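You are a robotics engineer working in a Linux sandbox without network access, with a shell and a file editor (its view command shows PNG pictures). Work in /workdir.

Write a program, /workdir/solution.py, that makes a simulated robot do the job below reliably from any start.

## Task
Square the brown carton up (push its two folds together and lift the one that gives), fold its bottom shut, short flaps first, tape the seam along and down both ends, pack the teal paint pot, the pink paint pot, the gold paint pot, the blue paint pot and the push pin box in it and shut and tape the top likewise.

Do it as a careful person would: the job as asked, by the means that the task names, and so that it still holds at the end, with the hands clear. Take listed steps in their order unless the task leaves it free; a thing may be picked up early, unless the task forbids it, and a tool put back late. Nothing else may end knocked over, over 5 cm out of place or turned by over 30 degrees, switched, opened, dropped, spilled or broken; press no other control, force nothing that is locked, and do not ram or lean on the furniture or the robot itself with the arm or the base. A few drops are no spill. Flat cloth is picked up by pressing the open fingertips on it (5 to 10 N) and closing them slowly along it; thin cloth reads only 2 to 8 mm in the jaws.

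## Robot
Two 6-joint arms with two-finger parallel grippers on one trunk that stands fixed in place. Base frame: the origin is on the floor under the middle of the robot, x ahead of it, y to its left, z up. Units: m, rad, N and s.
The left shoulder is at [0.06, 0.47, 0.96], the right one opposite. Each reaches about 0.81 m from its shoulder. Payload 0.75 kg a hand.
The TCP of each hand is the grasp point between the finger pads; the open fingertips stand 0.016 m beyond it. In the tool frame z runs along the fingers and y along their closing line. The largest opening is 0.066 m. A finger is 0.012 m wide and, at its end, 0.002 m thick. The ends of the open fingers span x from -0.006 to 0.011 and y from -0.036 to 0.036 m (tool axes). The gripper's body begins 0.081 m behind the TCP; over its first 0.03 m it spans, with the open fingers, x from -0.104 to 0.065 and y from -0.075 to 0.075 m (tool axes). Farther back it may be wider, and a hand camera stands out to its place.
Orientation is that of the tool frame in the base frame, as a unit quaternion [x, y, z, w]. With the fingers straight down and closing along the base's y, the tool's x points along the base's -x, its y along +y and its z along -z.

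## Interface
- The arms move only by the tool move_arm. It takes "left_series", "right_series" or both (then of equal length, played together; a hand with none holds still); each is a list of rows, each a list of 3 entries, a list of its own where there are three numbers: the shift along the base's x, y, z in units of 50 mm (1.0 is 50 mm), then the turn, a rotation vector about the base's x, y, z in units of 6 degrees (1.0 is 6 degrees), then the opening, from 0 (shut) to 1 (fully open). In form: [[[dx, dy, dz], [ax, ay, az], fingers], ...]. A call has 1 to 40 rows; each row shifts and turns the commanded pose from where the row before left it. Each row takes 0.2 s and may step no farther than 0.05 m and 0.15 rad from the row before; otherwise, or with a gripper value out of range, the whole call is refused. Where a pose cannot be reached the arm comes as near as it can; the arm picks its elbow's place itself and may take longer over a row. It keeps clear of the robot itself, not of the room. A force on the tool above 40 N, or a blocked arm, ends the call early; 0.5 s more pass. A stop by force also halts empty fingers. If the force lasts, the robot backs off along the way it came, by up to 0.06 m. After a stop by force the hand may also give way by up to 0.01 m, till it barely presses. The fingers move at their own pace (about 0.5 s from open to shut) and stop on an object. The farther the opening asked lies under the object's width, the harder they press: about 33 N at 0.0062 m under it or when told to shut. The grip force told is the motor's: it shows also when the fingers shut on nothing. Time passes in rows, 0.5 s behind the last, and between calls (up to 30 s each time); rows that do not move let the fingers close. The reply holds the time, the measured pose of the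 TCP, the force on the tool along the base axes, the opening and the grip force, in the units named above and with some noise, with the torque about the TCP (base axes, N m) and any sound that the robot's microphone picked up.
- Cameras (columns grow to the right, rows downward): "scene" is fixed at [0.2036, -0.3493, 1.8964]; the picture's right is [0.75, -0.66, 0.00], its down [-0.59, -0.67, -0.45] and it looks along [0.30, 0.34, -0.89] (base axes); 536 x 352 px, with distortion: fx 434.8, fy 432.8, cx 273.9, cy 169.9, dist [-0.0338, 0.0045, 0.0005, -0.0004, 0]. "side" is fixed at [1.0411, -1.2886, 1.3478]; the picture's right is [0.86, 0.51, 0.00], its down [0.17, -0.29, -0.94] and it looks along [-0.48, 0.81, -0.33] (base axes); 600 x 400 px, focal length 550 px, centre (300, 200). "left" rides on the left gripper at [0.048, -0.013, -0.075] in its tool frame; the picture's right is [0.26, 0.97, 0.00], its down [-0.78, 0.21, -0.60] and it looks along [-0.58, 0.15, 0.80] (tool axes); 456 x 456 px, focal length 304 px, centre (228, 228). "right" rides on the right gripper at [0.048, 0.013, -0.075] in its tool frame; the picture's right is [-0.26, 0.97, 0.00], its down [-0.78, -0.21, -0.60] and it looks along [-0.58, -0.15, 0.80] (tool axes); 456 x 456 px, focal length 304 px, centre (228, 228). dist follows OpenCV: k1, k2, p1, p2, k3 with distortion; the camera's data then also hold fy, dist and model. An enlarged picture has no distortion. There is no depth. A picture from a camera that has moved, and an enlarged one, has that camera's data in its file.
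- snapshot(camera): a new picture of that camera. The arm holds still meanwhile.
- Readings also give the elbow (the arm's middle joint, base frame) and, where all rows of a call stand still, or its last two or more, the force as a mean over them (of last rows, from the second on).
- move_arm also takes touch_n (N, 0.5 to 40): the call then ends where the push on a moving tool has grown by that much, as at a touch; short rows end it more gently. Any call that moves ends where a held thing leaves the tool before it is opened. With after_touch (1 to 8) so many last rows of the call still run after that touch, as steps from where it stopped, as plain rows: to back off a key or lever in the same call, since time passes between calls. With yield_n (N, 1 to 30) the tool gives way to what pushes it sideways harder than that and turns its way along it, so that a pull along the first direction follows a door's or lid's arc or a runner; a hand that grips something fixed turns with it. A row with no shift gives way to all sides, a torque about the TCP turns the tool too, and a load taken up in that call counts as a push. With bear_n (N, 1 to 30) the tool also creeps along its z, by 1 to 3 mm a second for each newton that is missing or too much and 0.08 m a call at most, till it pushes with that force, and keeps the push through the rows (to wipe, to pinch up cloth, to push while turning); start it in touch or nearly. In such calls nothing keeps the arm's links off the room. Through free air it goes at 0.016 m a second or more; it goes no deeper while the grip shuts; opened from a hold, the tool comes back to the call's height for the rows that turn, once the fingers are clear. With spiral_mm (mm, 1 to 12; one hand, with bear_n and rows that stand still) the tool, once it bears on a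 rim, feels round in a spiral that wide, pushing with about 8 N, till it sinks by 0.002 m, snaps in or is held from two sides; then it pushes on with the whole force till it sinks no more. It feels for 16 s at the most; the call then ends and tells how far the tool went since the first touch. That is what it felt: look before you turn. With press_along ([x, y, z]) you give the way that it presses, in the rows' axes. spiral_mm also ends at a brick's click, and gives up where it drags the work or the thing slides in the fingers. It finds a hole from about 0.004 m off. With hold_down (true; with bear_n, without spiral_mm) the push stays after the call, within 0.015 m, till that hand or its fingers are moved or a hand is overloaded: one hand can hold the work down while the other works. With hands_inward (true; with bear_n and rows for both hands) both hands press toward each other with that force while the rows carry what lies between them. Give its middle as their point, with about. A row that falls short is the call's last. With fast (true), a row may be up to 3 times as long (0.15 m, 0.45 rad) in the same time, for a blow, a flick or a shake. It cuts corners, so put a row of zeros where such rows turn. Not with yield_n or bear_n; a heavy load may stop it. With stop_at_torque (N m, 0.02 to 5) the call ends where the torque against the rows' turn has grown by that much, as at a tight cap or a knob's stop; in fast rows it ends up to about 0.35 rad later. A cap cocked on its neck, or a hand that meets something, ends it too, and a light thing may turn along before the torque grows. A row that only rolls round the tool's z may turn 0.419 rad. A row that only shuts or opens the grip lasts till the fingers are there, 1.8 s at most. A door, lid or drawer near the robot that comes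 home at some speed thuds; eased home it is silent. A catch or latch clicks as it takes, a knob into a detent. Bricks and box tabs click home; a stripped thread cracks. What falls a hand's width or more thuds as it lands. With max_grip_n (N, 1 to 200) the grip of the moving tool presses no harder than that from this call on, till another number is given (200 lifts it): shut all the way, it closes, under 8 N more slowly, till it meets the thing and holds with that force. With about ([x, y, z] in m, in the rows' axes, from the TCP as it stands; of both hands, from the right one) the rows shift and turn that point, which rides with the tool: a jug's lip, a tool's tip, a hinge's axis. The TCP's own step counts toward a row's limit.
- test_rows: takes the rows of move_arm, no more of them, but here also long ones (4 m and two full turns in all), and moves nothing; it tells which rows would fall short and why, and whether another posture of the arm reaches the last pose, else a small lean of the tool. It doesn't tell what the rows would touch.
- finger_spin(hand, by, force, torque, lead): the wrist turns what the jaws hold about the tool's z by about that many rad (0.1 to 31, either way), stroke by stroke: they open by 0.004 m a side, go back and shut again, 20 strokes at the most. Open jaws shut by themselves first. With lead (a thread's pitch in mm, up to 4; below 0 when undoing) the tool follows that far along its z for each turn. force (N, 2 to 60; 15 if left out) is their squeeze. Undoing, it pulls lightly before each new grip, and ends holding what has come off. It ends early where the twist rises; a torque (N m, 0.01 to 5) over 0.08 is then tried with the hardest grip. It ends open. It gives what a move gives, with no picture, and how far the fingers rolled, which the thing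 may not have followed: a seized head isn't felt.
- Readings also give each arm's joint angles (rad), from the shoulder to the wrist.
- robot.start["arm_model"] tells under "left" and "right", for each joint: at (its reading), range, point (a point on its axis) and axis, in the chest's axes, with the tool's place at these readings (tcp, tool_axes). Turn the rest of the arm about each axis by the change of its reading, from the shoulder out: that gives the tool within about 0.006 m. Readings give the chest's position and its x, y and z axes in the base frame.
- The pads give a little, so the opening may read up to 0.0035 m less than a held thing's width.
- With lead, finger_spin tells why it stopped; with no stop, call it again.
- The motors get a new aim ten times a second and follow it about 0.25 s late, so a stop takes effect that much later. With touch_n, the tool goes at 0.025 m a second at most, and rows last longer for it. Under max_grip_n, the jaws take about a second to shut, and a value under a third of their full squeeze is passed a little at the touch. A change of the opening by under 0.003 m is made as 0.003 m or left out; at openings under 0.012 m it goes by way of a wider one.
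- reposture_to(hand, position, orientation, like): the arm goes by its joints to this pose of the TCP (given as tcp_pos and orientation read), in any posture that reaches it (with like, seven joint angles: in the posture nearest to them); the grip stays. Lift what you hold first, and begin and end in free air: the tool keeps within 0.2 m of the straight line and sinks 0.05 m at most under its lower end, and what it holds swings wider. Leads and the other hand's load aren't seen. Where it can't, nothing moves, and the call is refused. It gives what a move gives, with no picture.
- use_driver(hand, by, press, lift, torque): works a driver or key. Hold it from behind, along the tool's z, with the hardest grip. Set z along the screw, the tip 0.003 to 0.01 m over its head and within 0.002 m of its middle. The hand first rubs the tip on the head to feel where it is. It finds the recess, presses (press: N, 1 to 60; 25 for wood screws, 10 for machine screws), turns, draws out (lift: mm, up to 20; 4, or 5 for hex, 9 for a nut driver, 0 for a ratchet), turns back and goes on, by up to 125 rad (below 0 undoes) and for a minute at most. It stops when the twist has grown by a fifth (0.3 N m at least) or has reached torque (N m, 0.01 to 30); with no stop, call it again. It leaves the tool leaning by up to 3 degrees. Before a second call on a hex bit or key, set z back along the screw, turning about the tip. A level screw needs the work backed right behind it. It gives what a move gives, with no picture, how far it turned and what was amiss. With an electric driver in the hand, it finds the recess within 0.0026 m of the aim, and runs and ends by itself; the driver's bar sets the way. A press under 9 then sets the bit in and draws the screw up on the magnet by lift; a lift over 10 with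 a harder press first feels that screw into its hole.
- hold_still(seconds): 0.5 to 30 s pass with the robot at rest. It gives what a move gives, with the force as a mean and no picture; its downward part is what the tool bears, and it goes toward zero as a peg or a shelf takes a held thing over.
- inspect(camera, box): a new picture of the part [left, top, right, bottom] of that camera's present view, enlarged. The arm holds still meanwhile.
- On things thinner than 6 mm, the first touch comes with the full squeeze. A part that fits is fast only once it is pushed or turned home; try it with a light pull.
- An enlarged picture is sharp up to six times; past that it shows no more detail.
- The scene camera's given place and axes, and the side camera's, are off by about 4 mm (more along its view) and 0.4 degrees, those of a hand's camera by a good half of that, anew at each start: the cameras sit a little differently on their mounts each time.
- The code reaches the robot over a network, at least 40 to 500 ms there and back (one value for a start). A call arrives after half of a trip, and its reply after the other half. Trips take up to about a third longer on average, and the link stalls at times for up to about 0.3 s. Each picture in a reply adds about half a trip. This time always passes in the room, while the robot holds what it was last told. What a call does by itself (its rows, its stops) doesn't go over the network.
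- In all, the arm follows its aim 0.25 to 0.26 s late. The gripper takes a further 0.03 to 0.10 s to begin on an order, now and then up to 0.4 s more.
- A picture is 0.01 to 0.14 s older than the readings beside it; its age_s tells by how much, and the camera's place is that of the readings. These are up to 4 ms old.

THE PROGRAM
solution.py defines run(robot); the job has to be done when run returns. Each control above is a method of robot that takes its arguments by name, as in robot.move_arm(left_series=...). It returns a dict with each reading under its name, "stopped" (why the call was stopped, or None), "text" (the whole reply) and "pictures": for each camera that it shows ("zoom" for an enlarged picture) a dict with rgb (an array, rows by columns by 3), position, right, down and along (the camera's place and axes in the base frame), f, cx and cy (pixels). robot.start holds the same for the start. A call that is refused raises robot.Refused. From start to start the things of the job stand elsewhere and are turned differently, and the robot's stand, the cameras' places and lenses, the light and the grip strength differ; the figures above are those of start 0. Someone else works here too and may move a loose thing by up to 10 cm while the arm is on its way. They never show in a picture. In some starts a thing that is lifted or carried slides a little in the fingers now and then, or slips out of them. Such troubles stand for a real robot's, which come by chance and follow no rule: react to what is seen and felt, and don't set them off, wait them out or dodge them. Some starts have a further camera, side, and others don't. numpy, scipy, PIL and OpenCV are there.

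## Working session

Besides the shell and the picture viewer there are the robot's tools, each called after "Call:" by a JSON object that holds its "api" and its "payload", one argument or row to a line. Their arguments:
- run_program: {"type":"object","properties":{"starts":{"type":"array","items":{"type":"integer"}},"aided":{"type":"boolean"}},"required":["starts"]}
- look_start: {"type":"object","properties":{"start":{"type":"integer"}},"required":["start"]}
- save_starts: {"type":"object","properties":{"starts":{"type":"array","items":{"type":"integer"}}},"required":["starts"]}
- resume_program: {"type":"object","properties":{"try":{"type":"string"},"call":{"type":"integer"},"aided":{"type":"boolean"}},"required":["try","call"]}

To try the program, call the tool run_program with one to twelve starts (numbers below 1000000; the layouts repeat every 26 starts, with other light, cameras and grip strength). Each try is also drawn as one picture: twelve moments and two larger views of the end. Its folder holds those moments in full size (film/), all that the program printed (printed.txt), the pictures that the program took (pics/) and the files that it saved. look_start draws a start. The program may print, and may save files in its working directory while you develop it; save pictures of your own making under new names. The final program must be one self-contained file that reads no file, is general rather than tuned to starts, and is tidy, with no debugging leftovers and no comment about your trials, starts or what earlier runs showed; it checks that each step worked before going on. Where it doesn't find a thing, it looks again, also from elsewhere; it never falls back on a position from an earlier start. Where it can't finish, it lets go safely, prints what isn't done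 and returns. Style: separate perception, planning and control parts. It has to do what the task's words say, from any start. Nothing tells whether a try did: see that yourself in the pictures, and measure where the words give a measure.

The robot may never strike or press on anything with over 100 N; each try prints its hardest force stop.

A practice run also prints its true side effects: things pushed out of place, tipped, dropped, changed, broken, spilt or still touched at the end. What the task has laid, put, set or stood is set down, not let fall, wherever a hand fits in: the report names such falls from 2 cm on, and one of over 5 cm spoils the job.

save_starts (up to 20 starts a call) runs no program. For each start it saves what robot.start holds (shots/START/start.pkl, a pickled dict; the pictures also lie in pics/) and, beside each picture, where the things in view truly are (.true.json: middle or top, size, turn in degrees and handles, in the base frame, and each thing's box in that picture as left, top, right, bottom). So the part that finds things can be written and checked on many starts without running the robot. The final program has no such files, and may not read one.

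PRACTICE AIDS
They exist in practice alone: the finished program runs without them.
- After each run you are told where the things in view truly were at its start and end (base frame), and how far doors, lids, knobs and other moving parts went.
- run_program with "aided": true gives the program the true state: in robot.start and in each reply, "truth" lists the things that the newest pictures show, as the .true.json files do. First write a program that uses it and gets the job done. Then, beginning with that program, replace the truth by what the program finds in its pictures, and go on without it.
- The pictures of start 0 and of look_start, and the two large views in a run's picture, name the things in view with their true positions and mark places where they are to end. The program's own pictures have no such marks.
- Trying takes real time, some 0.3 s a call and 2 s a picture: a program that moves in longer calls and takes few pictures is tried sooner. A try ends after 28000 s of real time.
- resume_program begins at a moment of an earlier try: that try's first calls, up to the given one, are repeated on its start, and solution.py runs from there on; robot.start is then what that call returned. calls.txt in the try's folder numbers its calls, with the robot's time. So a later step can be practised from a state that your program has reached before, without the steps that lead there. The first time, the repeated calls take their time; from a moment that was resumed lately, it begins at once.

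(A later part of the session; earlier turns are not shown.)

```bash
cd /workdir; cat src/h_worker.py src/i_items.py
```

```text
# ======================================================================================
# Control: getting about, and keeping track of things
# ======================================================================================

TURNS = {CARTON: degrees(-60, 61, 5), GUN: degrees(-180, 180, 10), LEAFLET: degrees(-12, 13, 3), PINS: degrees(-90, 90, 12)}
TABLE_MIDDLE, TABLE_REACH = (0.53, 0.0), (0.31, 0.68)


class Worker:
    """Moves the arms clear of what is known, and keeps that knowledge up to date."""

    def __init__(self, robot):
        self.rig, self.world = Rig(robot), World()
        self.left, self.right = self.arms = self.rig.left, self.rig.right

    @property
    def carton(self):
        return self.world[CARTON]

    def around(self, *without):
        """The boxes of all that stands about, which leaves out what the hands hold."""
        return self.world.boxes(*without, *(arm.held for arm in self.arms))

    def hiding(self, name):
        """The boxes that may hide a thing in a view: those of all others, in the hands too."""
        held = [Thing(arm.held, arm.pose @ arm.hold) for arm in self.arms if arm.held not in (None, name)]
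        return self.around(name) + [box for thing in held for box in thing.boxes()]

    def room(self, arm, opening=None, touching=(), without=(), beside=None):
        """What an arm has to keep clear of; `beside` are the balls of the other arm, unless that is to be left out."""
        return Room(arm.linkage, max(arm.opening, arm.width) if opening is None else opening,
                    self.around(*without), beside, arm.load, touching)

    def plan(self, arm, ways, opening=None, touching=(), without=(), beside=None, least=0.003, rolls=EITHER_ROLL):
        """The best of some ways for an arm."""
        way = best_way(self.room(arm, opening, touching, without, beside), ways, arm.goal, least, rolls)
        if way is None:
            raise NoWay(f"the {arm.hand} hand has no way to go")
        return way

    def plan_both(self, ways, openings, touching=(), without=(), rolls=EITHER_ROLL):
        """The best ways for the two arms to follow together; `ways(hand)` gives those to choose from."""
        rooms = [self.room(arm, opening, touching, without) for arm, opening in zip(self.arms, np.broadcast_to(openings, 2))]
        pair = best_pair(rooms, [ways(hand) for hand in HANDS], [arm.goal for arm in self.arms], rolls=rolls)
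        if pair is None:
            raise NoWay("the two hands have no ways to go together")
        return dict(zip(self.arms, pair))

    def travel(self, arm, goal, opening=None):
        """Takes an arm through free air to joint readings or to a pose."""
        goal = arm.linkage.joints([goal])[0] if isinstance(goal, Pose) else goal
        if not attainable(goal):
            raise NoWay(f"the {arm.hand} arm does not reach that far")
        if opening is not None:
            arm.opening = opening
        way = Route(self.room(arm, beside=self.rig.other(arm).balls), arm.goal, goal).find()
        track = [a + (b - a) * (1 - math.cos(t)) / 2 for a, b in zip(way, way[1:])
                 for t in np.linspace(0, np.pi, int(np.abs((b - a) * (1.3, 1.3, 1.3, 1, 1, 0.8)).max() / 0.08) + 4)[1:]]
        arm.bias = np.zeros(6)
        self.rig.play({arm: track}, {arm: NO_PUSH})

    def reach(self, poses, openings):
        """Takes one or both arms to poses, in such an order that neither is in the other's way."""
        order = list(poses)
        if len(order) == 2:
            there = {arm: arm.linkage.balls(arm.linkage.joints([poses[arm]])[0], openings[arm]) for arm in order}
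            gaps = {arm: ball_gap(there[arm], self.rig.other(arm).balls) for arm in order}
            order.sort(key=gaps.get, reverse=True)
            if gaps[order[0]] < min(0.025, ball_gap(*there.values()) - 0.008):
                self.park(order[1])
        for arm in order:
            self.travel(arm, poses[arm], openings[arm])

    def park(self, *arms):
        for arm in arms or self.arms:
            goal = arm.linkage.joints([Pose((0.3, math.copysign(0.62, SHOULDER[arm.hand][1]), 1.05), tool_axes(-UP, EY))])[0]
            if np.abs(goal - arm.goal).max() > 0.05:
                self.travel(arm, goal)

    def glance(self, arm, point, distance=0.3, lean=0.4, axis=-UP, seed=0):
        """A view of a point from the nearest fit place of a hand's camera, or None."""
        q = viewpoints(self.room(arm, FULL_OPENING, beside=self.rig.other(arm).balls), arm.mount, point, distance, 300, lean, axis, seed)
        if not len(q):
            return None
        self.travel(arm, q[Route.span(q, arm.goal).argmin()], FULL_OPENING)
        return self.rig.hand_view(arm)

    def spot(self, view, name, middle=TABLE_MIDDLE, reach=TABLE_REACH):
        """Looks for a thing, lying as it was delivered, in a view. Gives whether it was found."""
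        thing, match = locate(view, as_delivered(name, self.world.table), middle, reach, TURNS.get(name, (0,)))
        if match > (0.5 if name in (CARTON, LEAFLET) + POTS else 0.35):
            thing, fit = measure([view], thing, self.around(name), thing.slips(0.008, 0.08))
            if fit.share > 0.45 or name == LEAFLET:
                self.world.put(thing)
                return True
        return False

    def search(self, name):
        """Finds a thing with the scene camera, or else with the hands' cameras from above several parts of the table."""
        if self.spot(self.rig.scene_view(), name):
            return
        side = self.world[name].pose.p[1] if name in self.world.things else -1 if name in (GUN,) + POTS[2:] else 1
        places = [vec(x, y, self.world.table) for x in (0.42, 0.62) for y in (-0.45, -0.18, 0.18, 0.45)]
        for place in sorted(places, key=lambda p: abs(p[1] - np.clip(side, -0.45, 0.45))):
            arm = self.left if place[1] > 0 else self.right
            view = self.glance(arm, place, 0.42, 0.25)
            if view is not None and self.spot(view, name, place[:2], (0.25, 0.25)):
                return
        raise Trouble(f"the {name} cannot be found")

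    def survey(self):
        """Finds the carton, learns the arms' and cameras' errors on it, then finds everything else."""
        self.spot(self.rig.scene_view(), LEAFLET, (0.68, 0), (0.14, 0.3))
        self.rig.anchor()
        self.park()
        self.rig.gains.clear()
        for attempt in range(3):
            self.search(CARTON)
            if self.learn_errors(attempt):
                break
        else:
            raise Trouble("the cameras do not agree on the carton's place")
        view = self.rig.scene_view()
        self.spot(view, LEAFLET, (0.68, 0), (0.14, 0.3))
        for name in [name for name in ITEMS + (GUN,) if not self.spot(view, name)]:
            self.search(name)

    def learn_errors(self, seed):
        carton, shots = self.world[CARTON], []
        for arm in self.arms:
            room = self.room(arm)
            places = viewpoints(room, arm.mount, carton.pose.p, 0.375, 600, seed=seed)
            places = places[room.balls(places)[0][..., 2].min(1) > self.world.table + 0.11]
            for q in spread_out(places, 5, arm.goal):
                self.travel(arm, q)
                shots.append((self.rig.hand_view(arm), arm.hand, arm.q, arm.mount))
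            self.park(arm)
        (carton, table, scene_error, linkages), fit = calibrate(carton, self.world.table, self.rig.scene_view(carton.pose.p, 0.3), shots)
        print(f"calibrated: {fit.share:.0%} of {fit.seen} edge points agree")
        if fit.share < 0.75:
            return False
        self.world.table, self.rig.scene_error = table, scene_error
        self.world.put(carton)
        for arm in self.arms:
            arm.linkage = linkages[arm.hand]
        return True

    def recognise(self, views, guesses, reach, corner=0.0, flaps=None):
        """Fits a thing to views, as the best of some guesses, else sought within a reach of them. Gives whether it was found."""
        name, found = guesses[0].name, None
        bar = 0.6 if name == CARTON else 0.5
        for seeking in (False, True):
            if seeking:
                turns = degrees(-40, 41, 10) if name not in POTS else (0,)
                guesses = [max((locate(view, guess, guess.pose.p[:2], (reach, reach), turns) for view in views), key=lambda match: match[1])[0]
                           for guess in guesses]
            fits = [measure(views, guess, self.hiding(name), guess.slips(0.008, 0.08), corner, flaps) for guess in guesses]
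            thing, fit = max(fits, key=lambda fitted: fitted[1].share * (fitted[1].seen > 12))
            if fit.share > bar and fit.seen > 12:
                found, bar = self.world.put(thing), fit.share + 0.15
            if bar > 0.85:
                break
        return found is not None

    def glimpse(self, name, *arms, corner=0.0, flaps=None, or_else=()):
        """Measures a thing anew with some hands' cameras from where they are. Gives whether it was found.

        `corner` and `flaps` tell how far these may have changed on the carton; `or_else` are other states it may be in.
        """
        views = [self.rig.hand_view(arm) for arm in arms]
        if name == CARTON or not arms:
            views.append(self.rig.scene_view(self.world[name].pose.p, 0.3 if arms else 0.4))
        return self.recognise(views, [self.world[name], *or_else], 0.14, corner, flaps)

    def look_again(self, name, *arms, **loose):
        """Like glimpse, but if the thing is not found so, those hands get out of the way and it is sought."""
        if not self.glimpse(name, *arms, **loose):
            self.park(*arms)
            if not self.glimpse(name, **loose):
                if name == CARTON:
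                    raise Trouble("the carton is not as it should be")
                self.search(name)
        return self.world[name]

    def upper_flaps(self, walls):
        return [self.carton.flaps[wall, self.carton.upper_end] for wall in walls]

    def read_flaps(self, view, walls):
        """Finds the angles of some upper flaps, however they may stand."""
        for flap in ((wall, self.carton.upper_end) for wall in walls):
            guesses = [self.carton.changed(flaps={flap: angle}) for angle in (self.carton.flaps[flap], *np.radians((-20, 0, 25, 47, 68, 90)))]
            fits = [measure([view], guess, self.hiding(CARTON), guess.slips(0.002, 0.02), flaps={flap: 0.15}) for guess in guesses]
            self.world.put(max(fits, key=lambda fitted: fitted[1].merit)[0])

    def take_stock(self):
        """Finds out in which state a mishap has left the carton, and how its upper flaps stand."""
        carton, (x, y, _), table = self.carton, self.carton.pose.p, self.world.table
        if abs(carton.pose.R[2, 2]) < 0.5:
            states = [carton.changed(corner=corner) for corner in np.radians((2, 32))] + [standing_carton(*STAND_PLACE, table, HUNG_CORNER)]
        elif carton.flaps["front", BOTTOM] < rad(20):
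            states = [carton.changed(corner=corner) for corner in np.radians((35, 60, 88))]
        else:
            states = [upright_carton(x, y, PACK_PLACE[2], table)] * (carton.upper_end == BOTTOM)
        self.park()
        self.recognise([self.rig.scene_view(carton.pose.p, 0.4)], [carton] + states, 0.14, 0.1)
        if abs(self.carton.pose.R[2, 2]) > 0.5:
            view = self.rig.scene_view(self.carton.pose.p, 0.22)
            self.read_flaps(view, LONG_WALLS * 2)
            if max(self.upper_flaps(LONG_WALLS)) > COVERING:
                self.world.put(self.carton.changed(flaps={(wall, self.carton.upper_end): rad(88) for wall in SHORT_WALLS}))
            else:
                self.read_flaps(view, SHORT_WALLS)
        self.look_again(CARTON, corner=0.03)

    def look_round(self):
        """Notes which of the small things on the table have been moved."""
        view = self.rig.scene_view()
        for name in [name for name in ITEMS + (GUN,) if name not in self.world.packed]:
            if not self.recognise([view], [self.world[name]], 0.14) and bare_table(view, self.world[name].pose.p[None])[0]:
                self.search(name)

    def look_inside(self, arm, name):
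        """Measures a thing in the carton from straight above."""
        for seed in range(3):
            view = self.glance(arm, self.carton.floor.p, 0.3 + 0.03 * seed, 0.08, seed=seed)
            if view is not None and self.recognise([view], [self.world[name]], 0.1):
                return
        raise Trouble(f"the {name} cannot be seen in the carton")

    def approach(self, name, plan, openings, **loose):
        """Brings hands to the beginnings of their ways to a thing, and gives the rest of these ways.

        `plan()` gives a way for each arm from what is known; it is asked again after a look from close by.
        """
        ways, steady = plan(), False
        for _ in range(5):
            self.reach({arm: way[0] for arm, way in ways.items()}, dict(zip(ways, np.broadcast_to(openings, 2).tolist())))
            if not steady:
                before = self.world[name].pose
                steady = np.abs(before.gap_to(self.look_again(name, *ways, **loose).pose) * (1, 1, 1, 0, 0, 0.1)).max() < 0.004
                ways = plan()
            if all(Route.span(arm.goal, arm.linkage.joints(way[:1])[0]) < 0.12 for arm, way in ways.items()):
                self.rig.follow({arm: way[:1] for arm, way in ways.items()})
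                self.rig.settle(*ways)
                return {arm: way[1:] for arm, way in ways.items()}
        raise Trouble(f"the {name} does not keep its place")


# ======================================================================================
# Control: handling the pots and the pin box
# ======================================================================================

ITEM_GRIP = 25


class Handler(Worker):
    """Takes, carries and sets down the things that are to be packed."""

    def persist(self, what, done, attempt, tries=3):
        """Makes attempts at a step until it is done."""
        for _ in range(tries):
            if done():
                return
            try:
                attempt()
            except Trouble as trouble:
                print(f"trouble with {what}: {trouble}")
                self.recover()
        if not done():
            raise Trouble(f"{what} did not work")

    def recover(self):
        try:
            self.back_off()
        except Trouble:
            self.back_off()
        self.take_stock()

    def back_off(self):
        """Sets down what is held, lets go of all else and takes the hands away."""
        self.rig.press({arm: NO_PUSH for arm in self.arms})
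        lost = [arm.held for arm in self.arms if arm.held and not fits_in(arm.held, arm.width)]
        for arm in self.arms:
            if arm.held in lost:
                arm.unload()
            if not arm.held:
                self.rig.grip({arm: min(arm.width + 0.012, FULL_OPENING)})
                with contextlib.suppress(Trouble):
                    self.rig.follow({arm: [backed(arm.target, 0.05)]})
        for arm in self.arms:
            if arm.held:
                with contextlib.suppress(Trouble):
                    self.rig.shift(arm, UP * 0.04)
                self.put_back(arm)
        self.park()
        for name in lost:
            self.look_again(name)

    def arm_for(self, name):
        return self.left if self.world[name].pose.p[1] > -0.03 else self.right

    def take(self, arm, name, grip):
        """Goes from above a thing to the pose `grip` and shuts the fingers on it."""
        thing = self.world[name]
        self.rig.follow({arm: [backed(grip, 0.035)]}, 0.012)
        self.glimpse(name, arm)
        if not self.world[name].is_near(thing.pose, 0.006, 0.25):
            raise Trouble(f"the {name} has been moved")
        self.rig.follow({arm: [grip]}, 0.008)
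        if arm.missing(grip.R[:, 2])[0] > 0.011:
            raise Trouble(f"a finger has landed on the {name}")
        self.rig.settle(arm)
        self.rig.grip({arm: 0}, ITEM_GRIP)
        hold = arm.pose.inverse() @ self.world[name].pose
        arm.take_up(name, hold.shifted(-EY * hold.p[1]))
        arm.check_hold()

    def look_at_load(self, arm):
        """Measures how a thing lies in a hand."""
        arm.check_hold()
        thing = Thing(arm.held, arm.pose @ arm.hold)
        thing, fit = measure([self.rig.hand_view(arm)], thing, [], thing.slips_in(arm.pose, 0.005, 0.1))
        if fit.share > 0.5:
            arm.take_up(arm.held, arm.pose.inverse() @ thing.pose)

    def release(self, arm, opening, height):
        """Opens the fingers, and notes that what they held now stands at a height."""
        arm.check_hold()
        pose = arm.pose @ arm.hold
        self.world.put(Thing(arm.held, Pose.on_level(*pose.p[:2], height, pose.yaw)))
        self.rig.grip({arm: opening})
        arm.unload()

    def spots_for(self, arm, name, view, keep_clear):
        """Free spots for a thing, nearest to its last place on the table first."""
        thing = self.world[name]
        spots = free_spots(thing, arm.hand, self.around(name)[2:], keep_clear)
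        return spots[bare_table(view, spots) | (np.linalg.norm(spots - thing.pose.p, axis=1) < 0.06)]

    def put_back(self, arm):
        """Sets what a hand holds down on the table."""
        spots = self.spots_for(arm, arm.held, self.rig.scene_view(), WORK_SPACE)
        above, down, clear = self.plan(arm, setting_ways(spots[:12], arm.hold), FULL_OPENING, ["table"], rolls=AS_GIVEN)
        self.travel(arm, above)
        self.rig.follow({arm: [down]}, 0.008, pushes={arm: -UP * 1.5})
        self.release(arm, FULL_OPENING, self.world.table)
        self.rig.follow({arm: [clear]}, pushes={arm: NO_PUSH})

    def shift_item(self, name, keep_clear):
        """Carries a thing, just clear of the table, to the nearest free spot outside some boxes."""
        arm, view = self.arm_for(name), self.rig.scene_view()

        def plan():
            thing, others, spots = self.world[name], self.around(name)[2:], self.spots_for(arm, name, view, keep_clear)
            room = self.room(arm, FULL_OPENING, ["table"], [name])
            for lean in degrees(0, 61, 12):
                down = best_way(room.carrying(NO_LOAD), grasp_ways(thing, lean), arm.goal)
                if down:
                    load = filling(thing.changed(down[-1].inverse() @ thing.pose).boxes())
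                    away = best_way(room.carrying(load), shifting_ways(thing, down[-1], spots, others), arm.goal, rolls=AS_GIVEN)
                    if away:
                        return {arm: down + away}
            raise Trouble(f"the {name} cannot be moved")

        grip, lifted, over, end, clear = self.approach(name, plan, FULL_OPENING)[arm]
        self.take(arm, name, grip)
        self.rig.follow({arm: [lifted, over, end]})
        self.release(arm, FULL_OPENING, self.world.table)
        self.rig.follow({arm: [clear]})
        self.look_again(name, arm)

    def clear_space(self, keep_clear):
        """Sets aside all things that stand on the table within some boxes."""
        def outside(name):
            return name in self.world.packed or Boxes(keep_clear).distance(self.world[name].pose.p + UP * 0.02).min() > 0.03

        self.park()
        self.look_round()
        for name in sorted(ITEMS, key=lambda name: -abs(self.world[name].pose.p[1])):
            self.persist(f"setting the {name} aside", lambda: outside(name), lambda: self.shift_item(name, keep_clear), 4)
```

```bash
cd /workdir; sed -n 1,330p src/j_job.py
```

```text
# ======================================================================================
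# Control: the steps of the job
# ======================================================================================

CLAMP = 10.0
RELEASE_OPENING = 0.061
ALL_FLAPS = {(wall, end): 0.06 for wall in WALLS for end in (BOTTOM, TOP)}
BOTTOM_FLAPS = [(wall, BOTTOM) for wall in WALLS]


class Job(Handler):

    def __init__(self, robot):
        super().__init__(robot)
        self.gun_place = self.gun_left = None       # where the gun belongs, and where it was last laid down
        self.gun_seen = self.gun_hanging = None     # its hold as the hand's camera sees it, and before the near end
        self.taped = set()

    def make_room(self):
        start = self.carton.wall_frame("front")
        gap = start.gap_to(flat_carton(*FLAT_PLACE, self.world.table).wall_frame("front"))
        swept = [cuboid((-0.105, -0.01, -0.124), (0.255, 0.1, 0.124), frame=start.moved(gap * share)) for share in (0.1, 0.4, 0.7, 1)]
        self.clear_space(WORK_SPACE + swept)

    def lay_straight(self):
        """Slides the flat carton to where both hands get at its folds."""
        goal = flat_carton(*FLAT_PLACE, self.world.table)

        def slide():
            ways = self.approach(CARTON, lambda: self.plan_both(
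                lambda hand: sliding_ways(self.carton, goal, hand), 0, ["table"], [CARTON]), 0)
            self.rig.follow({arm: way[:1] for arm, way in ways.items()})
            self.rig.press({arm: -UP * 6 for arm in ways})
            self.rig.follow({arm: way[1:-1] for arm, way in ways.items()}, 0.008)
            self.rig.press({arm: NO_PUSH for arm in ways})
            self.rig.follow({arm: way[-1:] for arm, way in ways.items()})
            self.world.put(goal)
            self.look_again(CARTON, *self.arms)

        self.persist("laying the carton straight", lambda: self.carton.is_near(goal.pose, 0.02, rad(4)), slide)

    def open_out(self):
        """Pushes the two folds together and lifts the one that gives."""
        slants = itertools.cycle(np.radians((39, 34, 42)))

        def squeeze():
            self.lay_straight()
            slant = next(slants)
            ways = self.approach(CARTON, lambda: self.plan_both(
                lambda hand: [(0, fold_way(self.carton, hand, slant))], FOLD_OPENING, ["table"], [CARTON], EITHER_ROLL[:1]), FOLD_OPENING)
            flat, across = self.carton, self.carton.wall_frame("front").R[:, 0]
            self.rig.follow({arm: way[:1] for arm, way in ways.items()}, 0.012)
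            self.rig.follow({arm: way[1:2] for arm, way in ways.items()}, 0.004, pushes={arm: -UP * 2 for arm in ways})
            self.rig.press({self.left: -UP * 7})
            went = level(self.rig.bear({self.right: -across * 5 - UP * 2})[self.right])
            self.rig.press({self.left: across * 9 - UP * 7, self.right: -across * 9 - UP})
            ways[self.right] = [pose.shifted(went) for pose in ways[self.right]]
            for reached, corner in enumerate(SQUARING[1:], 2):
                force = np.interp(corner, (rad(16), rad(42)), (15, 3))
                self.rig.follow({arm: [way[reached]] for arm, way in ways.items()}, 0.005,
                                pushes={self.left: across * force - UP * 7, self.right: -across * force})
                if rad(20) < corner < rad(50) and not -0.016 < self.rig.spread() < 0.007:
                    break
            self.rig.wait(2)
            self.rig.follow({arm: way[reached:0:-1][:5] for arm, way in ways.items()}, pushes={arm: NO_PUSH for arm in ways})
            self.rig.follow({self.left: [self.left.target.shifted(UP * 0.03 - across * 0.03)],
                             self.right: [self.right.target.shifted(UP * 0.01 + across * 0.05)]})
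            self.world.put(flat.changed(corner=rad(32)))
            self.look_again(CARTON, *self.arms, corner=0.15, or_else=[flat])

        self.persist("opening the carton out", lambda: self.carton.corner > rad(22), squeeze, 5)

    def stand_up(self):
        """Lifts the carton by its upper bottom flap and stands it on its open top."""
        def lift():
            self.park(self.left)
            pinch, lifted, over, landing, end, clear = self.approach(CARTON, lambda: {
                self.right: self.plan(self.right, raising_ways(self.carton), RAISE_OPENING, without=[CARTON])}, RAISE_OPENING)[self.right]
            lying = self.carton
            self.rig.follow({self.right: [pinch]})
            self.right.opening = 0
            self.rig.follow({self.right: [pinch, lifted]}, 0.03)
            self.rig.wait(3)
            self.rig.follow({self.right: [over]})
            self.rig.follow({self.right: [landing, end]}, 0.006)
            self.rig.grip({self.right: PINCH_OPENING})
            self.rig.follow({self.right: [clear]})
            self.world.put(standing_carton(*STAND_PLACE, self.world.table, HUNG_CORNER))
            self.look_again(CARTON, self.right, corner=0.2, flaps=ALL_FLAPS, or_else=[lying])

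        self.persist("standing the carton up", lambda: self.carton.pose.R[2, 2] > 0.9, lift)

    def steer(self, walls, place, bends=()):
        """Takes the carton by two opposite upright flaps, bends it to some corner angles and carries it to a place."""
        def plan():
            cartons = carried(self.carton, place, bends)
            return self.plan_both(lambda hand: steering_ways(cartons, wall_for(cartons[-1], walls, hand)), PINCH_OPENING, without=[CARTON])

        ways = self.approach(CARTON, plan, PINCH_OPENING, corner=0.05, flaps=ALL_FLAPS)
        self.rig.follow({arm: way[:1] for arm, way in ways.items()})
        self.rig.grip({arm: 0 for arm in ways})
        self.rig.follow({arm: way[1:-1] for arm, way in ways.items()}, 0.012, 0.06)
        self.rig.grip({arm: PINCH_OPENING for arm in ways})
        self.rig.follow({arm: way[-1:] for arm, way in ways.items()})
        pinched = [(wall, self.carton.upper_end) for wall in walls]
        self.world.put(carried(self.carton, place, bends)[-1].changed(flaps={flap: 0.6 * self.carton.flaps[flap] for flap in pinched}))
        self.look_again(CARTON, *self.arms, corner=0.12, flaps={**ALL_FLAPS, **dict.fromkeys(pinched, 0.12)})

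    def clamp(self, paths):
        """Clamps the carton between the hands and leads it through the first row of states from `paths()` that they can follow."""
        def plan():
            for states[:] in paths():
                with contextlib.suppress(NoWay):
                    return self.plan_both(lambda hand: clamping_ways(states, wall_for(states[0], LONG_WALLS, hand)), FULL_OPENING, without=[CARTON])
            raise NoWay("the hands cannot get at the carton's walls")

        def squeeze(carton, down=0):
            return {arm: carton.wall_frame(wall_for(states[0], LONG_WALLS, arm.hand)).R[:, 1] * CLAMP - UP * down for arm in self.arms}

        states = []
        ways = self.approach(CARTON, plan, FULL_OPENING, corner=0.02)
        self.rig.follow({arm: way[:1] for arm, way in ways.items()}, 0.008)
        self.rig.follow({arm: way[1:2] for arm, way in ways.items()}, 0.002, pushes=squeeze(states[0]))
        for i, carton in enumerate(states[1:], 2):
            self.rig.follow({arm: [way[i]] for arm, way in ways.items()}, 0.01, 0.07, squeeze(carton, 2 * (carton is states[-1])))
            if self.rig.spread() < -0.02:
                raise Trouble("the carton is no longer between the hands")
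        self.rig.press({arm: NO_PUSH for arm in ways})
        self.rig.follow({arm: way[-1:] for arm, way in ways.items()})
        self.world.put(states[-1])
        self.look_again(CARTON, *self.arms, corner=0.03, flaps={(wall, self.carton.upper_end): 0.1 for wall in WALLS})

    def bring_to(self, place, within=0.015):
        """Brings the carton to a place (x, y, yaw), unless it is there: by its upper long flaps while these stand up."""
        def there():
            pose = self.carton.pose
            return np.linalg.norm(pose.p[:2] - place[:2]) < within and abs(wrap(2 * (pose.yaw - place[2]))) / 2 < within * 5

        def move():
            if max(self.upper_flaps(LONG_WALLS)) < COVERING:
                self.steer(LONG_WALLS, place)
            else:
                self.clamp(lambda: (slid_to(self.carton.slid(0, 0, skew), place) for skew in np.radians((0, 6, 12, 18, 26))))

        self.persist("moving the carton", there, move)

    def bend_square(self):
        """Bends the standing carton past square, so that it keeps its shape, by a pair of flaps that stand up."""
        def bend():
            walls = SHORT_WALLS if max(self.upper_flaps(SHORT_WALLS)) < rad(45) else LONG_WALLS
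            self.steer(walls, FOLD_PLACE, np.radians((151 if self.carton.corner < np.pi / 2 else 70, 90)))

        self.persist("bending the carton square", lambda: abs(self.carton.corner - np.pi / 2) < rad(8), bend)

    def square_up(self):
        self.make_room()
        self.open_out()
        self.stand_up()
        self.bend_square()

    # Folding

    def push_flaps(self, ways, pushes, steps):
        """Drives hands through some steps of their ways, each pushing along its own row of directions."""
        for i in steps:
            lag = self.rig.drive({arm: ways[arm][i] for arm in pushes}, {arm: pushes[arm][i] for arm in pushes}, 12)
            if lag > 0.009:
                raise Trouble("the flaps jam")

    def let_spring(self, ways, farthest):
        """Takes the hands back along their ways, and sees how far the flaps, which were bent so far, have sprung back."""
        self.rig.press({arm: NO_PUSH for arm in ways})
        count = min(map(len, ways.values())) * 2 // 3
        self.rig.follow({arm: way[::-1][:count] + [way[-count].shifted(UP * 0.07)] for arm, way in ways.items()})
        end = self.carton.upper_end
        self.world.put(self.carton.changed(flaps={(wall, end): sprung_back(angle) for wall, angle in farthest.items()}))
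        self.look_again(CARTON, *self.arms, corner=0.03, flaps={(wall, end): 0.25 for wall in WALLS})

    def fold_pair(self, walls, farthest, opening=0):
        """Pushes two opposite upper flaps at once, inward or outward as far as an angle."""
        moving = [(wall, self.carton.upper_end) for wall in walls]
        angles = folding_angles(self.carton, walls, farthest)
        ways = self.approach(CARTON, lambda: self.plan_both(
            lambda hand: folding_ways(self.carton, wall_for(self.carton, walls, hand), angles, opening), opening, walls, moving),
            opening, corner=0.03, flaps={flap: 0.1 for flap in moving})
        self.rig.follow({arm: way[:1] for arm, way in ways.items()}, 0.012)
        pushes = {arm: folding_pushes(self.carton, wall_for(self.carton, walls, arm.hand), angles, 0.2) for arm in ways}
        self.push_flaps(ways, pushes, range(1, len(angles)))
        self.let_spring(ways, {wall: farthest for wall in walls})

    def press_shut(self, arm, bracing=None):
        """Pushes the long flap on a hand's side shut and holds it. Gives that way. The other hand may brace the carton."""
        wall, other = wall_for(self.carton, LONG_WALLS, arm.hand), self.rig.other(arm)
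        flap, angles = (wall, self.carton.upper_end), folding_angles(self.carton, [wall], np.pi / 2)
        way = self.approach(CARTON, lambda: {arm: self.plan(
            arm, folding_ways(self.carton, wall, angles), 0, WALLS, [(each, flap[1]) for each in SHORT_WALLS + (wall,)], other.balls)},
            0, flaps={flap: 0.2})[arm]
        self.rig.follow({arm: way[:1]}, 0.012)
        pushes = {arm: folding_pushes(self.carton, wall, angles, 0.6)}
        if bracing is not None:
            pushes[other] = [bracing] * len(way)
        self.push_flaps({arm: way, other: [other.target] * len(way)}, pushes, range(1, len(way)))
        self.rig.press({**dict.fromkeys(pushes, NO_PUSH), arm: -UP * 12}, 6)
        self.world.put(self.carton.changed(flaps={flap: np.pi / 2}))
        return way

    def fold_long_flaps(self):
        """The left hand rolls one long flap over while the right holds the short ones down, and then shuts the other."""
        end, left, right = self.carton.upper_end, self.left, self.right
        first, second = (wall_for(self.carton, LONG_WALLS, hand) for hand in HANDS)
        moving = [(wall, end) for wall in SHORT_WALLS + (first,)]

        def plan():
            angles = np.linspace(self.carton.flaps[first, end], ROLLED, 7)
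            return self.plan_both(lambda hand: rolling_ways(self.carton, first, angles) if hand == "left"
                                  else holding_ways(self.carton, second, len(angles)), (ROLL_OPENING, FULL_OPENING), SHORT_WALLS, moving)

        ways = self.approach(CARTON, plan, (ROLL_OPENING, FULL_OPENING), corner=0.03, flaps={(wall, end): 0.1 for wall in WALLS})
        self.rig.follow({left: ways[left][:1]}, 0.012)
        self.rig.grip({left: 0})
        self.rig.drive({right: ways[right][0]}, {right: -UP}, 8)
        self.rig.follow({left: ways[left][1:-1]}, 0.006)
        self.rig.follow({right: ways[right][-1:]}, pushes={right: NO_PUSH})
        self.world.put(self.carton.changed(flaps={**dict.fromkeys(moving, rad(88)), (first, end): ROLLED}))
        shutting = self.press_shut(right, self.carton.wall_frame(first).R[:, 1])
        self.rig.grip({left: ROLL_OPENING / 2})
        self.rig.follow({left: ways[left][-1:]})
        self.world.put(self.carton.changed(flaps={(first, end): sprung_back(ROLLED)}))
        return {right: shutting}

    def fold_shut(self):
        """Folds the upper flaps, the short ones first. Over the packed things these cannot be bent as far.

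        While the carton can still shear, the pads start them off: on the slippery backs of the fingers it would collapse.
        """
        def short_flaps():
            self.bend_square()
            self.bring_to(FOLD_PLACE)
            if not self.taped and min(self.upper_flaps(SHORT_WALLS)) < rad(25):
                self.fold_pair(SHORT_WALLS, rad(60), PINCH_OPENING)
            self.fold_pair(SHORT_WALLS, rad(128 if self.world.packed else 142))

        def long_flaps():
            self.bring_to(WORK_PLACE)
            angles = dict(zip(self.arms, self.upper_flaps(wall_for(self.carton, LONG_WALLS, hand) for hand in HANDS)))
            ways = self.fold_long_flaps() if max(angles.values()) < COVERING else {}
            for arm in sorted(set(self.arms) - set(ways), key=angles.get, reverse=True):
                ways[arm] = self.press_shut(arm)
            self.let_spring(ways, dict.fromkeys(LONG_WALLS, np.pi / 2))

        self.clear_space(WORK_SPACE)
        self.persist("folding the short flaps", lambda: min(self.upper_flaps(SHORT_WALLS)) > rad(64)
                     or max(self.upper_flaps(LONG_WALLS)) > COVERING, short_flaps)
        self.persist("folding the long flaps", lambda: min(self.upper_flaps(LONG_WALLS)) > FOLDED, long_flaps)

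    def turn_over(self):
        """Rolls the carton over in the air and sets it down on its bottom."""
        def paths():
            for skew, sense in itertools.product(np.radians((6, 12, 0, 18)), (1, -1)):
                yield overturned(self.carton.slid(0, 0, skew), self.world.table, sense)

        def roll_over():
            self.bring_to(WORK_PLACE, 0.05)
            self.clamp(paths)

        self.clear_space(WORK_SPACE)
        self.persist("turning the carton over", lambda: self.carton.upper_end == TOP, roll_over)

    # Packing

    def packing_room(self, arm, opening, *touching):
        return self.room(arm, opening, ("table",) + touching, BOTTOM_FLAPS)

    def packing_grips(self, arm, name):
        """The leans and rolls of the tool with which a thing goes into the carton easily, best first."""
        thing, options = self.world[name], []
        for lean, roll in itertools.product(np.radians((14, 20) if name == PINS else (26, 32)), EITHER_ROLL):
            hold = (grasp(thing, lean, thing.pose.yaw + np.pi / 2) @ roll).inverse() @ thing.pose
            room = self.packing_room(arm, RELEASE_OPENING, name).carrying(filling(thing.changed(hold).boxes()))
            options += [(score, lean, roll) for score, _ in ranked_ways(room, packing_ways(self.carton, name, hold), None, 0.002, AS_GIVEN, 1)]
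        if not options:
            raise Trouble(f"there is no room for the {name}")
        return [option[1:] for option in sorted(options, key=lambda option: -option[0])]

    def put_in(self, name):
        arm = self.arm_for(name)
        self.park(self.rig.other(arm))
        grips = self.packing_grips(arm, name)

        def pick():
            for lean, roll in grips:
                with contextlib.suppress(NoWay):
                    return {arm: self.plan(arm, grasp_ways(self.world[name], lean), FULL_OPENING, ["table"], [name], rolls=(roll,))}
            raise NoWay(f"the {name} cannot be taken as it has to be")

        def lower():
            return {arm: self.plan(arm, packing_ways(self.carton, name, arm.hold), RELEASE_OPENING, ["table"], BOTTOM_FLAPS, least=0.001, rolls=AS_GIVEN)}

        try:
            grip, = self.approach(name, pick, FULL_OPENING)[arm]
        except NoWay:
            return self.shift_item(name, WORK_SPACE + self.world[name].boxes())
        self.take(arm, name, grip)
        self.rig.follow({arm: [grip.shifted(UP * 0.06)]})
        arm.check_hold()
        self.travel(arm, lower()[arm][0])
        self.look_at_load(arm)
        down, = self.approach(CARTON, lower, 0, flaps={(wall, TOP): 0.04 for wall in WALLS})[arm]
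        above = arm.target
        try:
            self.rig.follow({arm: [above.moved(above.gap_to(down) * 0.7)]})
            self.rig.settle(arm)
            self.rig.follow({arm: [down]}, 0.008, pushes={arm: -UP * 1.5})
            if arm.pose.p[2] - down.p[2] > 0.012:
                raise Trouble(f"the {name} does not reach the carton's floor")
            self.release(arm, RELEASE_OPENING, self.carton.floor.p[2])
        finally:
            self.rig.follow({arm: [above]}, pushes={arm: NO_PUSH})
        self.look_inside(arm, name)

    def nudge(self, name):
        pot = self.world[name]
        arm = self.left if pot.pose.p[1] < self.carton.pose.p[1] else self.right
        self.park(self.rig.other(arm))
        start, end, above = self.approach(CARTON, lambda: {arm: self.plan(
            arm, nudging_ways(self.carton, self.world[name]), 0, ["table", name], BOTTOM_FLAPS, least=0)}, 0)[arm]
        try:
            self.rig.follow({arm: [start]})
```

```bash
cd /workdir; sed -n 330,610p src/j_job.py; cat src/k_run.py
```

```text
            self.rig.follow({arm: [start]})
            self.rig.settle(arm)
            self.rig.grip({arm: FULL_OPENING})
            self.rig.follow({arm: [end]}, 0.005, pushes={arm: unit(end.p - start.p)})
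        finally:
            arm.opening = 0.04
            self.rig.follow({arm: [start, above]}, pushes={arm: NO_PUSH})
        along = self.carton.floor.inverse()(self.world[name].pose.p)[0]
        self.world.put(self.world[name].slid(*self.carton.floor.R[:2, 0] * (math.copysign(POT_CORNER, along) - along), 0))
        self.look_inside(arm, name)

    def open_wide(self):
        """Sees to it that the carton stands at its place for packing, with its long flaps bent outward."""
        self.bring_to(PACK_PLACE, 0.03)
        self.persist("bending the long flaps outward", lambda: max(self.upper_flaps(LONG_WALLS)) < rad(-14),
                     lambda: self.fold_pair(LONG_WALLS, rad(-47)))

    def pack(self):
        def put_in():
            self.open_wide()
            self.put_in(name)

        for name in ITEMS:
            self.persist(f"packing the {name}", lambda: self.carton.holds(self.world[name]), put_in, 5)
            self.world.packed.add(name)
            if name in POTS:
                self.persist(f"pushing the {name} into its corner", lambda: abs(self.carton.floor.inverse()(
                    self.world[name].pose.p)[0]) > POT_CORNER - 0.009, lambda: self.nudge(name))

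    # Taping

    def take_gun(self):
        """Grips the gun's handle lightly, so that the gun swings nose down as it is raised, and then firmly."""
        arm = self.right
        way = self.approach(GUN, lambda: {arm: self.plan(
            arm, raising_gun_ways(self.world[GUN]), GUN_OPENING, ["table"], [GUN], rolls=AS_GIVEN)}, GUN_OPENING)[arm]
        lying = self.world[GUN].pose
        if self.gun_place is None or self.gun_left is not None and np.linalg.norm(lying.p - self.gun_left) > 0.025:
            self.gun_place = lying
        self.gun_left = None
        self.rig.follow({arm: [way[0].shifted(UP * 0.009)]}, 0.012)
        for opening in (0.038, 0.03, 0.03):
            self.rig.grip({arm: opening})
            self.rig.touch_down(arm)
            self.rig.grip({arm: 0}, 30)
            if arm.width < DEEP_GRIP:
                break
        if not (fits_in(GUN, arm.width) and arm.width < DEEP_GRIP):
            raise Trouble("the fingers did not shut deep round the gun's handle")
        way = [pose.shifted(UP * (arm.pose.p[2] - way[0].p[2])) for pose in way]
        self.rig.grip({arm: 0}, 10)
        self.rig.follow({arm: way[1:-1]}, 0.012, pushes={arm: UP * 2})
        self.rig.grip({arm: 0})
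        arm.take_up(GUN, GUN_HOLD)
        self.rig.follow({arm: way[-1:]}, 0.012, pushes={arm: NO_PUSH})
        self.gun_seen = GUN_HOLD
        self.track_gun(0.004)

    def track_gun(self, sliding=0.0007):
        """Follows how the gun rocks and swivels in the right hand's fingers, with that hand's own camera."""
        arm = self.right
        arm.check_hold()
        gun = Thing(GUN, arm.pose @ self.gun_seen)
        gun, fit = measure([self.rig.hand_view(arm)], gun, [], gun.slips_in(arm.pose, sliding, 0.06, 0.07))
        if fit.matched > 15:
            seen = arm.pose.inverse() @ gun.pose
            arm.take_up(GUN, seen @ self.gun_seen.inverse() @ arm.hold)
            self.gun_seen = seen

    def look_at_gun(self, *views):
        """Measures the held gun from outside, with the scene camera and in some further views, which allows for the arm's errors."""
        arm = self.right
        arm.check_hold()
        gun = Thing(GUN, arm.pose @ arm.hold)
        views = [view for view in views if view] + [self.rig.scene_view(gun.pose((0.03, 0, 0)), 0.22)]
        gun, fit = measure_held(views, gun, arm.pose, self.around())
        if fit.matched > 18 and fit.share > 0.45:
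            arm.take_up(GUN, arm.pose.inverse() @ gun.pose)

    def watch_gun(self, place, shares=(0,)):
        """Keeps up with the gun at a place of the seam. From the near edge on, the scene camera sees it better than the hand's."""
        arm = self.right
        if place < Seam.FLAT:
            self.track_gun()
            self.gun_hanging = arm.hold
            return
        arm.check_hold()
        gun = Thing(GUN, arm.pose @ self.gun_hanging)
        gun, fit = measure_pried(self.rig.scene_view(gun.pose((0.03, 0, 0)), 0.22), gun, arm.pose, self.around(), shares)
        if fit.matched > 12:
            arm.take_up(GUN, arm.pose.inverse() @ gun.pose)

    def put_back(self, arm):
        """Sets the gun's nose down where it lay and lets it swing flat."""
        if arm.held != GUN:
            return super().put_back(arm)

        def plan():
            way = best_way(self.room(arm, touching=["table"]).carrying(NO_LOAD), lowering_gun_ways(self.gun_place, arm.hold), arm.goal, rolls=AS_GIVEN)
            if way is None:
                raise Trouble("the gun cannot be put back")
            return way

        self.look_at_gun()
        self.travel(arm, plan()[0])
        self.look_at_gun()
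        way = plan()
        self.travel(arm, way[0])
        self.rig.follow({arm: way[1:2]}, 0.008)
        arm.check_hold()
        arm.unload()
        self.rig.grip({arm: 0}, 10)
        self.rig.follow({arm: way[2:-1]}, 0.012)
        self.rig.grip({arm: GUN_OPENING})
        self.rig.follow({arm: way[-1:]})
        self.world.put(Thing(GUN, self.gun_place))
        self.gun_left = self.look_again(GUN, arm).pose.p

    def gun_balls(self, places):
        """The balls that the right arm and the gun fill at some places of the seam."""
        arm, seam = self.right, Seam(self.carton)
        q = arm.linkage.joints([seam.gun_at(place) @ arm.hold.inverse() for place in places])
        if not attainable(q):
            raise Trouble("the gun cannot be led along the seam")
        middles, radii = arm.linkage.balls(q, arm.width, arm.load)
        return middles.reshape(-1, 3), np.tile(radii, len(q))

    def lead_gun(self, seam, place, off, step, push=NO_PUSH):
        """Takes the roller to a place. On the near end the hand does not turn after the gun, which would only give way further."""
        arm, gun = self.right, seam.gun_at(place, off)
        axes = gun.R @ arm.hold.R.T if place < Seam.WALL else arm.target.R
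        self.rig.follow({arm: [Pose(gun(ROLLER) - axes @ arm.contact, axes)]}, step, pushes={arm: push})

    def hover(self, seam, places):
        """Lifts the roller and leads it by some places, just clear of the carton, while the gun springs back or sinks."""
        for place in (places[0], *places):
            self.lead_gun(seam, place, 0.008 if place < Seam.WALL else 0.012, 0.006)
            self.watch_gun(place)

    def roll_tape(self, seam, start, end, force=ROLLING):
        """Presses the roller on a face of the carton and draws it along, step by step from where it is found to be.

        What the cameras miss of the gun's hold is corrected by where the face lies. On the near end the gun
        may jump in the fingers; the roller is then lifted and set on the seam again.
        """
        arm, pull, aside, place = self.right, 1.0, 0.0, start
        (origin, outward, onward), across = seam.at(start), seam.frame.R[:, 1]
        self.lead_gun(seam, start, 0, 0.003, -outward * force)
        pressed = arm.pose.p
        for _ in range(int((end - start) / 0.008) + 6):
            self.watch_gun(place, np.linspace(0, 1, 5))
            gone = arm.pose(arm.contact) - origin
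            astray = place > Seam.WALL and abs(gone @ across) > 0.007
            if (pressed - arm.pose.p) @ outward > 0.03:
                raise Trouble("the carton gives way under the roller")
            if start + gone @ onward > end - 0.004 and not astray:
                return
            arm.take_up(GUN, arm.hold.shifted(-outward @ arm.pose.R * (gone @ outward)))
            if astray:
                self.lead_gun(seam, place, 0.014, 0.006)
                self.lead_gun(seam, place, 0, 0.003, -outward * force)
                continue
            place = max(place, start + gone @ onward)
            self.lead_gun(seam, min(place + 0.016, end), 0, 0.008, onward * pull + across * aside - outward * force)
            pull = np.clip(pull + 0.4 * arm.missing(onward)[1], 0, 6)
            aside = np.clip(aside + 0.4 * arm.missing(across)[1], -2.5, 2.5)
        raise Trouble("the gun sticks")

    def look_along(self, seam):
        """Measures the hanging gun with the left hand's camera, which looks along the seam."""
        roll = self.right.pose(self.right.hold((0.07, 0, 0)))
        view = self.glance(self.left, roll, 0.3, 0.15, leaning(seam.frame.R[:, 0], rad(65)))
        self.track_gun()
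        if view is not None:
            view.wobble = 0.015
        self.look_at_gun(view)

    @contextlib.contextmanager
    def holding_down(self, way):
        """The left hand holds the carton down. After a mishap the gun is lifted till the tape parts, before that hand lets go."""
        left, right = self.arms
        self.rig.follow({left: way}, 0.008, pushes={left: -UP * 8})
        self.rig.press({left: -UP * HOLD_DOWN})
        self.world.put(self.carton.changed(flaps={(wall, self.carton.upper_end): np.pi / 2 for wall in WALLS}))
        self.glimpse(CARTON, left, corner=0.02)
        try:
            yield Seam(self.carton)
        except Trouble:
            right.take_up(GUN, self.gun_seen)
            self.rig.press({left: -UP * HOLD_DOWN, right: NO_PUSH})
            self.rig.shift(right, UP * 0.12)
            raise
        self.rig.press({left: NO_PUSH})
        self.rig.follow({left: [backed(left.target, 0.04)]})

    def tape_stroke(self, last_push):
        """Holds the flaps shut with the left hand and draws the tape up the far end, along the seam and down the near end."""
        left, right, end = self.left, self.right, self.carton.upper_end
        flaps = [(wall, end) for wall in WALLS]
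        seam = Seam(self.carton)
        self.travel(right, seam.gun_at(Seam.START, 0.045).shifted(UP * 0.02) @ right.hold.inverse())
        self.look_along(seam)
        astride = self.approach(CARTON, lambda: {left: self.plan(
            left, astride_ways(Seam(self.carton)), FULL_OPENING, WALLS, flaps, self.gun_balls((Seam.START, -0.12, Seam.CAUGHT)))},
            FULL_OPENING, flaps={(wall, end): 0.1 for wall in LONG_WALLS})[left]
        if min(self.upper_flaps(LONG_WALLS)) < FOLDED - rad(3) or np.linalg.norm(Seam(self.carton).frame.p - seam.frame.p) > 0.015:
            raise Trouble("the carton does not stand ready for taping")
        with self.holding_down(astride) as seam:
            self.hover(seam, [Seam.START - 0.008])
            self.roll_tape(seam, Seam.START, -Seam.WALL - 0.006)
            self.hover(seam, np.linspace(-Seam.WALL, Seam.LANDING, 6))
            self.roll_tape(seam, Seam.LANDING, Seam.CAUGHT)

        self.look_along(seam)
        above, beside = self.plan(left, side_hold_ways(seam), 0, WALLS, flaps,
                                  self.gun_balls((*np.linspace(Seam.CAUGHT, Seam.TIP, 5), Seam.FLAT, Seam.END)))
        self.travel(left, above, 0)
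        with self.holding_down([beside]) as seam:
            self.hover(seam, [Seam.CAUGHT])
            self.roll_tape(seam, Seam.CAUGHT, Seam.TIP)
            self.hover(seam, [*np.linspace(Seam.TIP, Seam.FLAT, 5), Seam.FLAT + Seam.BEND / 2, Seam.DOWN])
            with contextlib.suppress(Trouble):
                self.roll_tape(seam, Seam.DOWN, Seam.END, last_push)
            clear, *parting = seam.parting(right.target, right.target(right.contact))
            self.rig.follow({left: [left.target], right: [clear]}, 0.004, pushes={left: -UP * HOLD_DOWN, right: NO_PUSH})
            self.rig.follow({right: parting}, 0.012)

    def tape_holds(self, arm):
        """Looks with a hand's camera at whether the tape lies along its half of the seam and down that end."""
        frame, side = Seam(self.carton).frame, -1 if arm is self.left else 1
        points = frame([(side * x, 0, 0) for x in np.arange(0, 0.1, 0.01)] + [(side * Seam.FLAT, 0, -z) for z in np.arange(0.015, 0.036, 0.004)])
        shown = tape_shown(self.rig.scene_view(frame.p, 0.2), points, frame.R[:, 1]) & (frame.p[2] - points[:, 2] < 0.005)
        for seed in range(3):
            view = self.glance(arm, frame((side * 0.09, 0, -0.02)), 0.3, 0.1 + 0.1 * seed, leaning(-side * frame.R[:, 0], rad(50)), seed)
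            if view is not None:
                shown |= tape_shown(view, points, frame.R[:, 1])
            if shown.all():
                break
        return shown.all()

    def tape(self):
        """Tapes the upper seam and puts the gun back. The near end, where the gun is pried, is first pressed more lightly."""
        end, last_pushes = self.carton.upper_end, itertools.chain([6.5], itertools.repeat(8.0))

        def attempt():
            self.fold_shut()
            self.bring_to(WORK_PLACE, 0.025)
            self.persist("taking the gun", lambda: self.right.held == GUN, self.take_gun, 4)
            self.tape_stroke(next(last_pushes))
            self.put_back(self.right)
            self.park()
            self.look_again(CARTON, flaps={(wall, end): 0.1 for wall in LONG_WALLS})
            for arm in self.arms:
                if min(self.upper_flaps(LONG_WALLS)) < rad(80) or not self.tape_holds(arm):
                    raise Trouble("the tape does not lie all along the seam and down both ends")
                self.park(arm)
            self.taped.add(end)

        self.persist("taping the seam", lambda: end in self.taped, attempt, 4)

    def tidy_up(self):
        """Sees to it that the gun lies where it was found, and takes the hands away."""
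        def replace():
            self.take_gun()
            self.put_back(self.right)

        self.persist("putting the gun back", lambda: self.world[GUN].is_near(self.gun_place, 0.038, rad(24)), replace)
        self.park()

    def steps(self):
        return [("finding the things", self.survey), ("squaring the carton up", self.square_up),
                ("folding the bottom shut", self.fold_shut), ("taping the bottom", self.tape),
                ("turning the carton over", self.turn_over), ("packing", self.pack),
                ("folding the top shut", self.fold_shut), ("taping the top", self.tape), ("tidying up", self.tidy_up)]


def run(robot):
    job = Job(robot)
    steps = job.steps()
    try:
        while steps:
            steps[0][1]()
            print("done:", steps.pop(0)[0])
    except Exception as trouble:
        print(f"stopped, as {trouble}. Not done: {', '.join(what for what, _ in steps)}")
        try:
            job.back_off()
        except Trouble as further:
            print(f"the hands could not be cleared: {further}")
```

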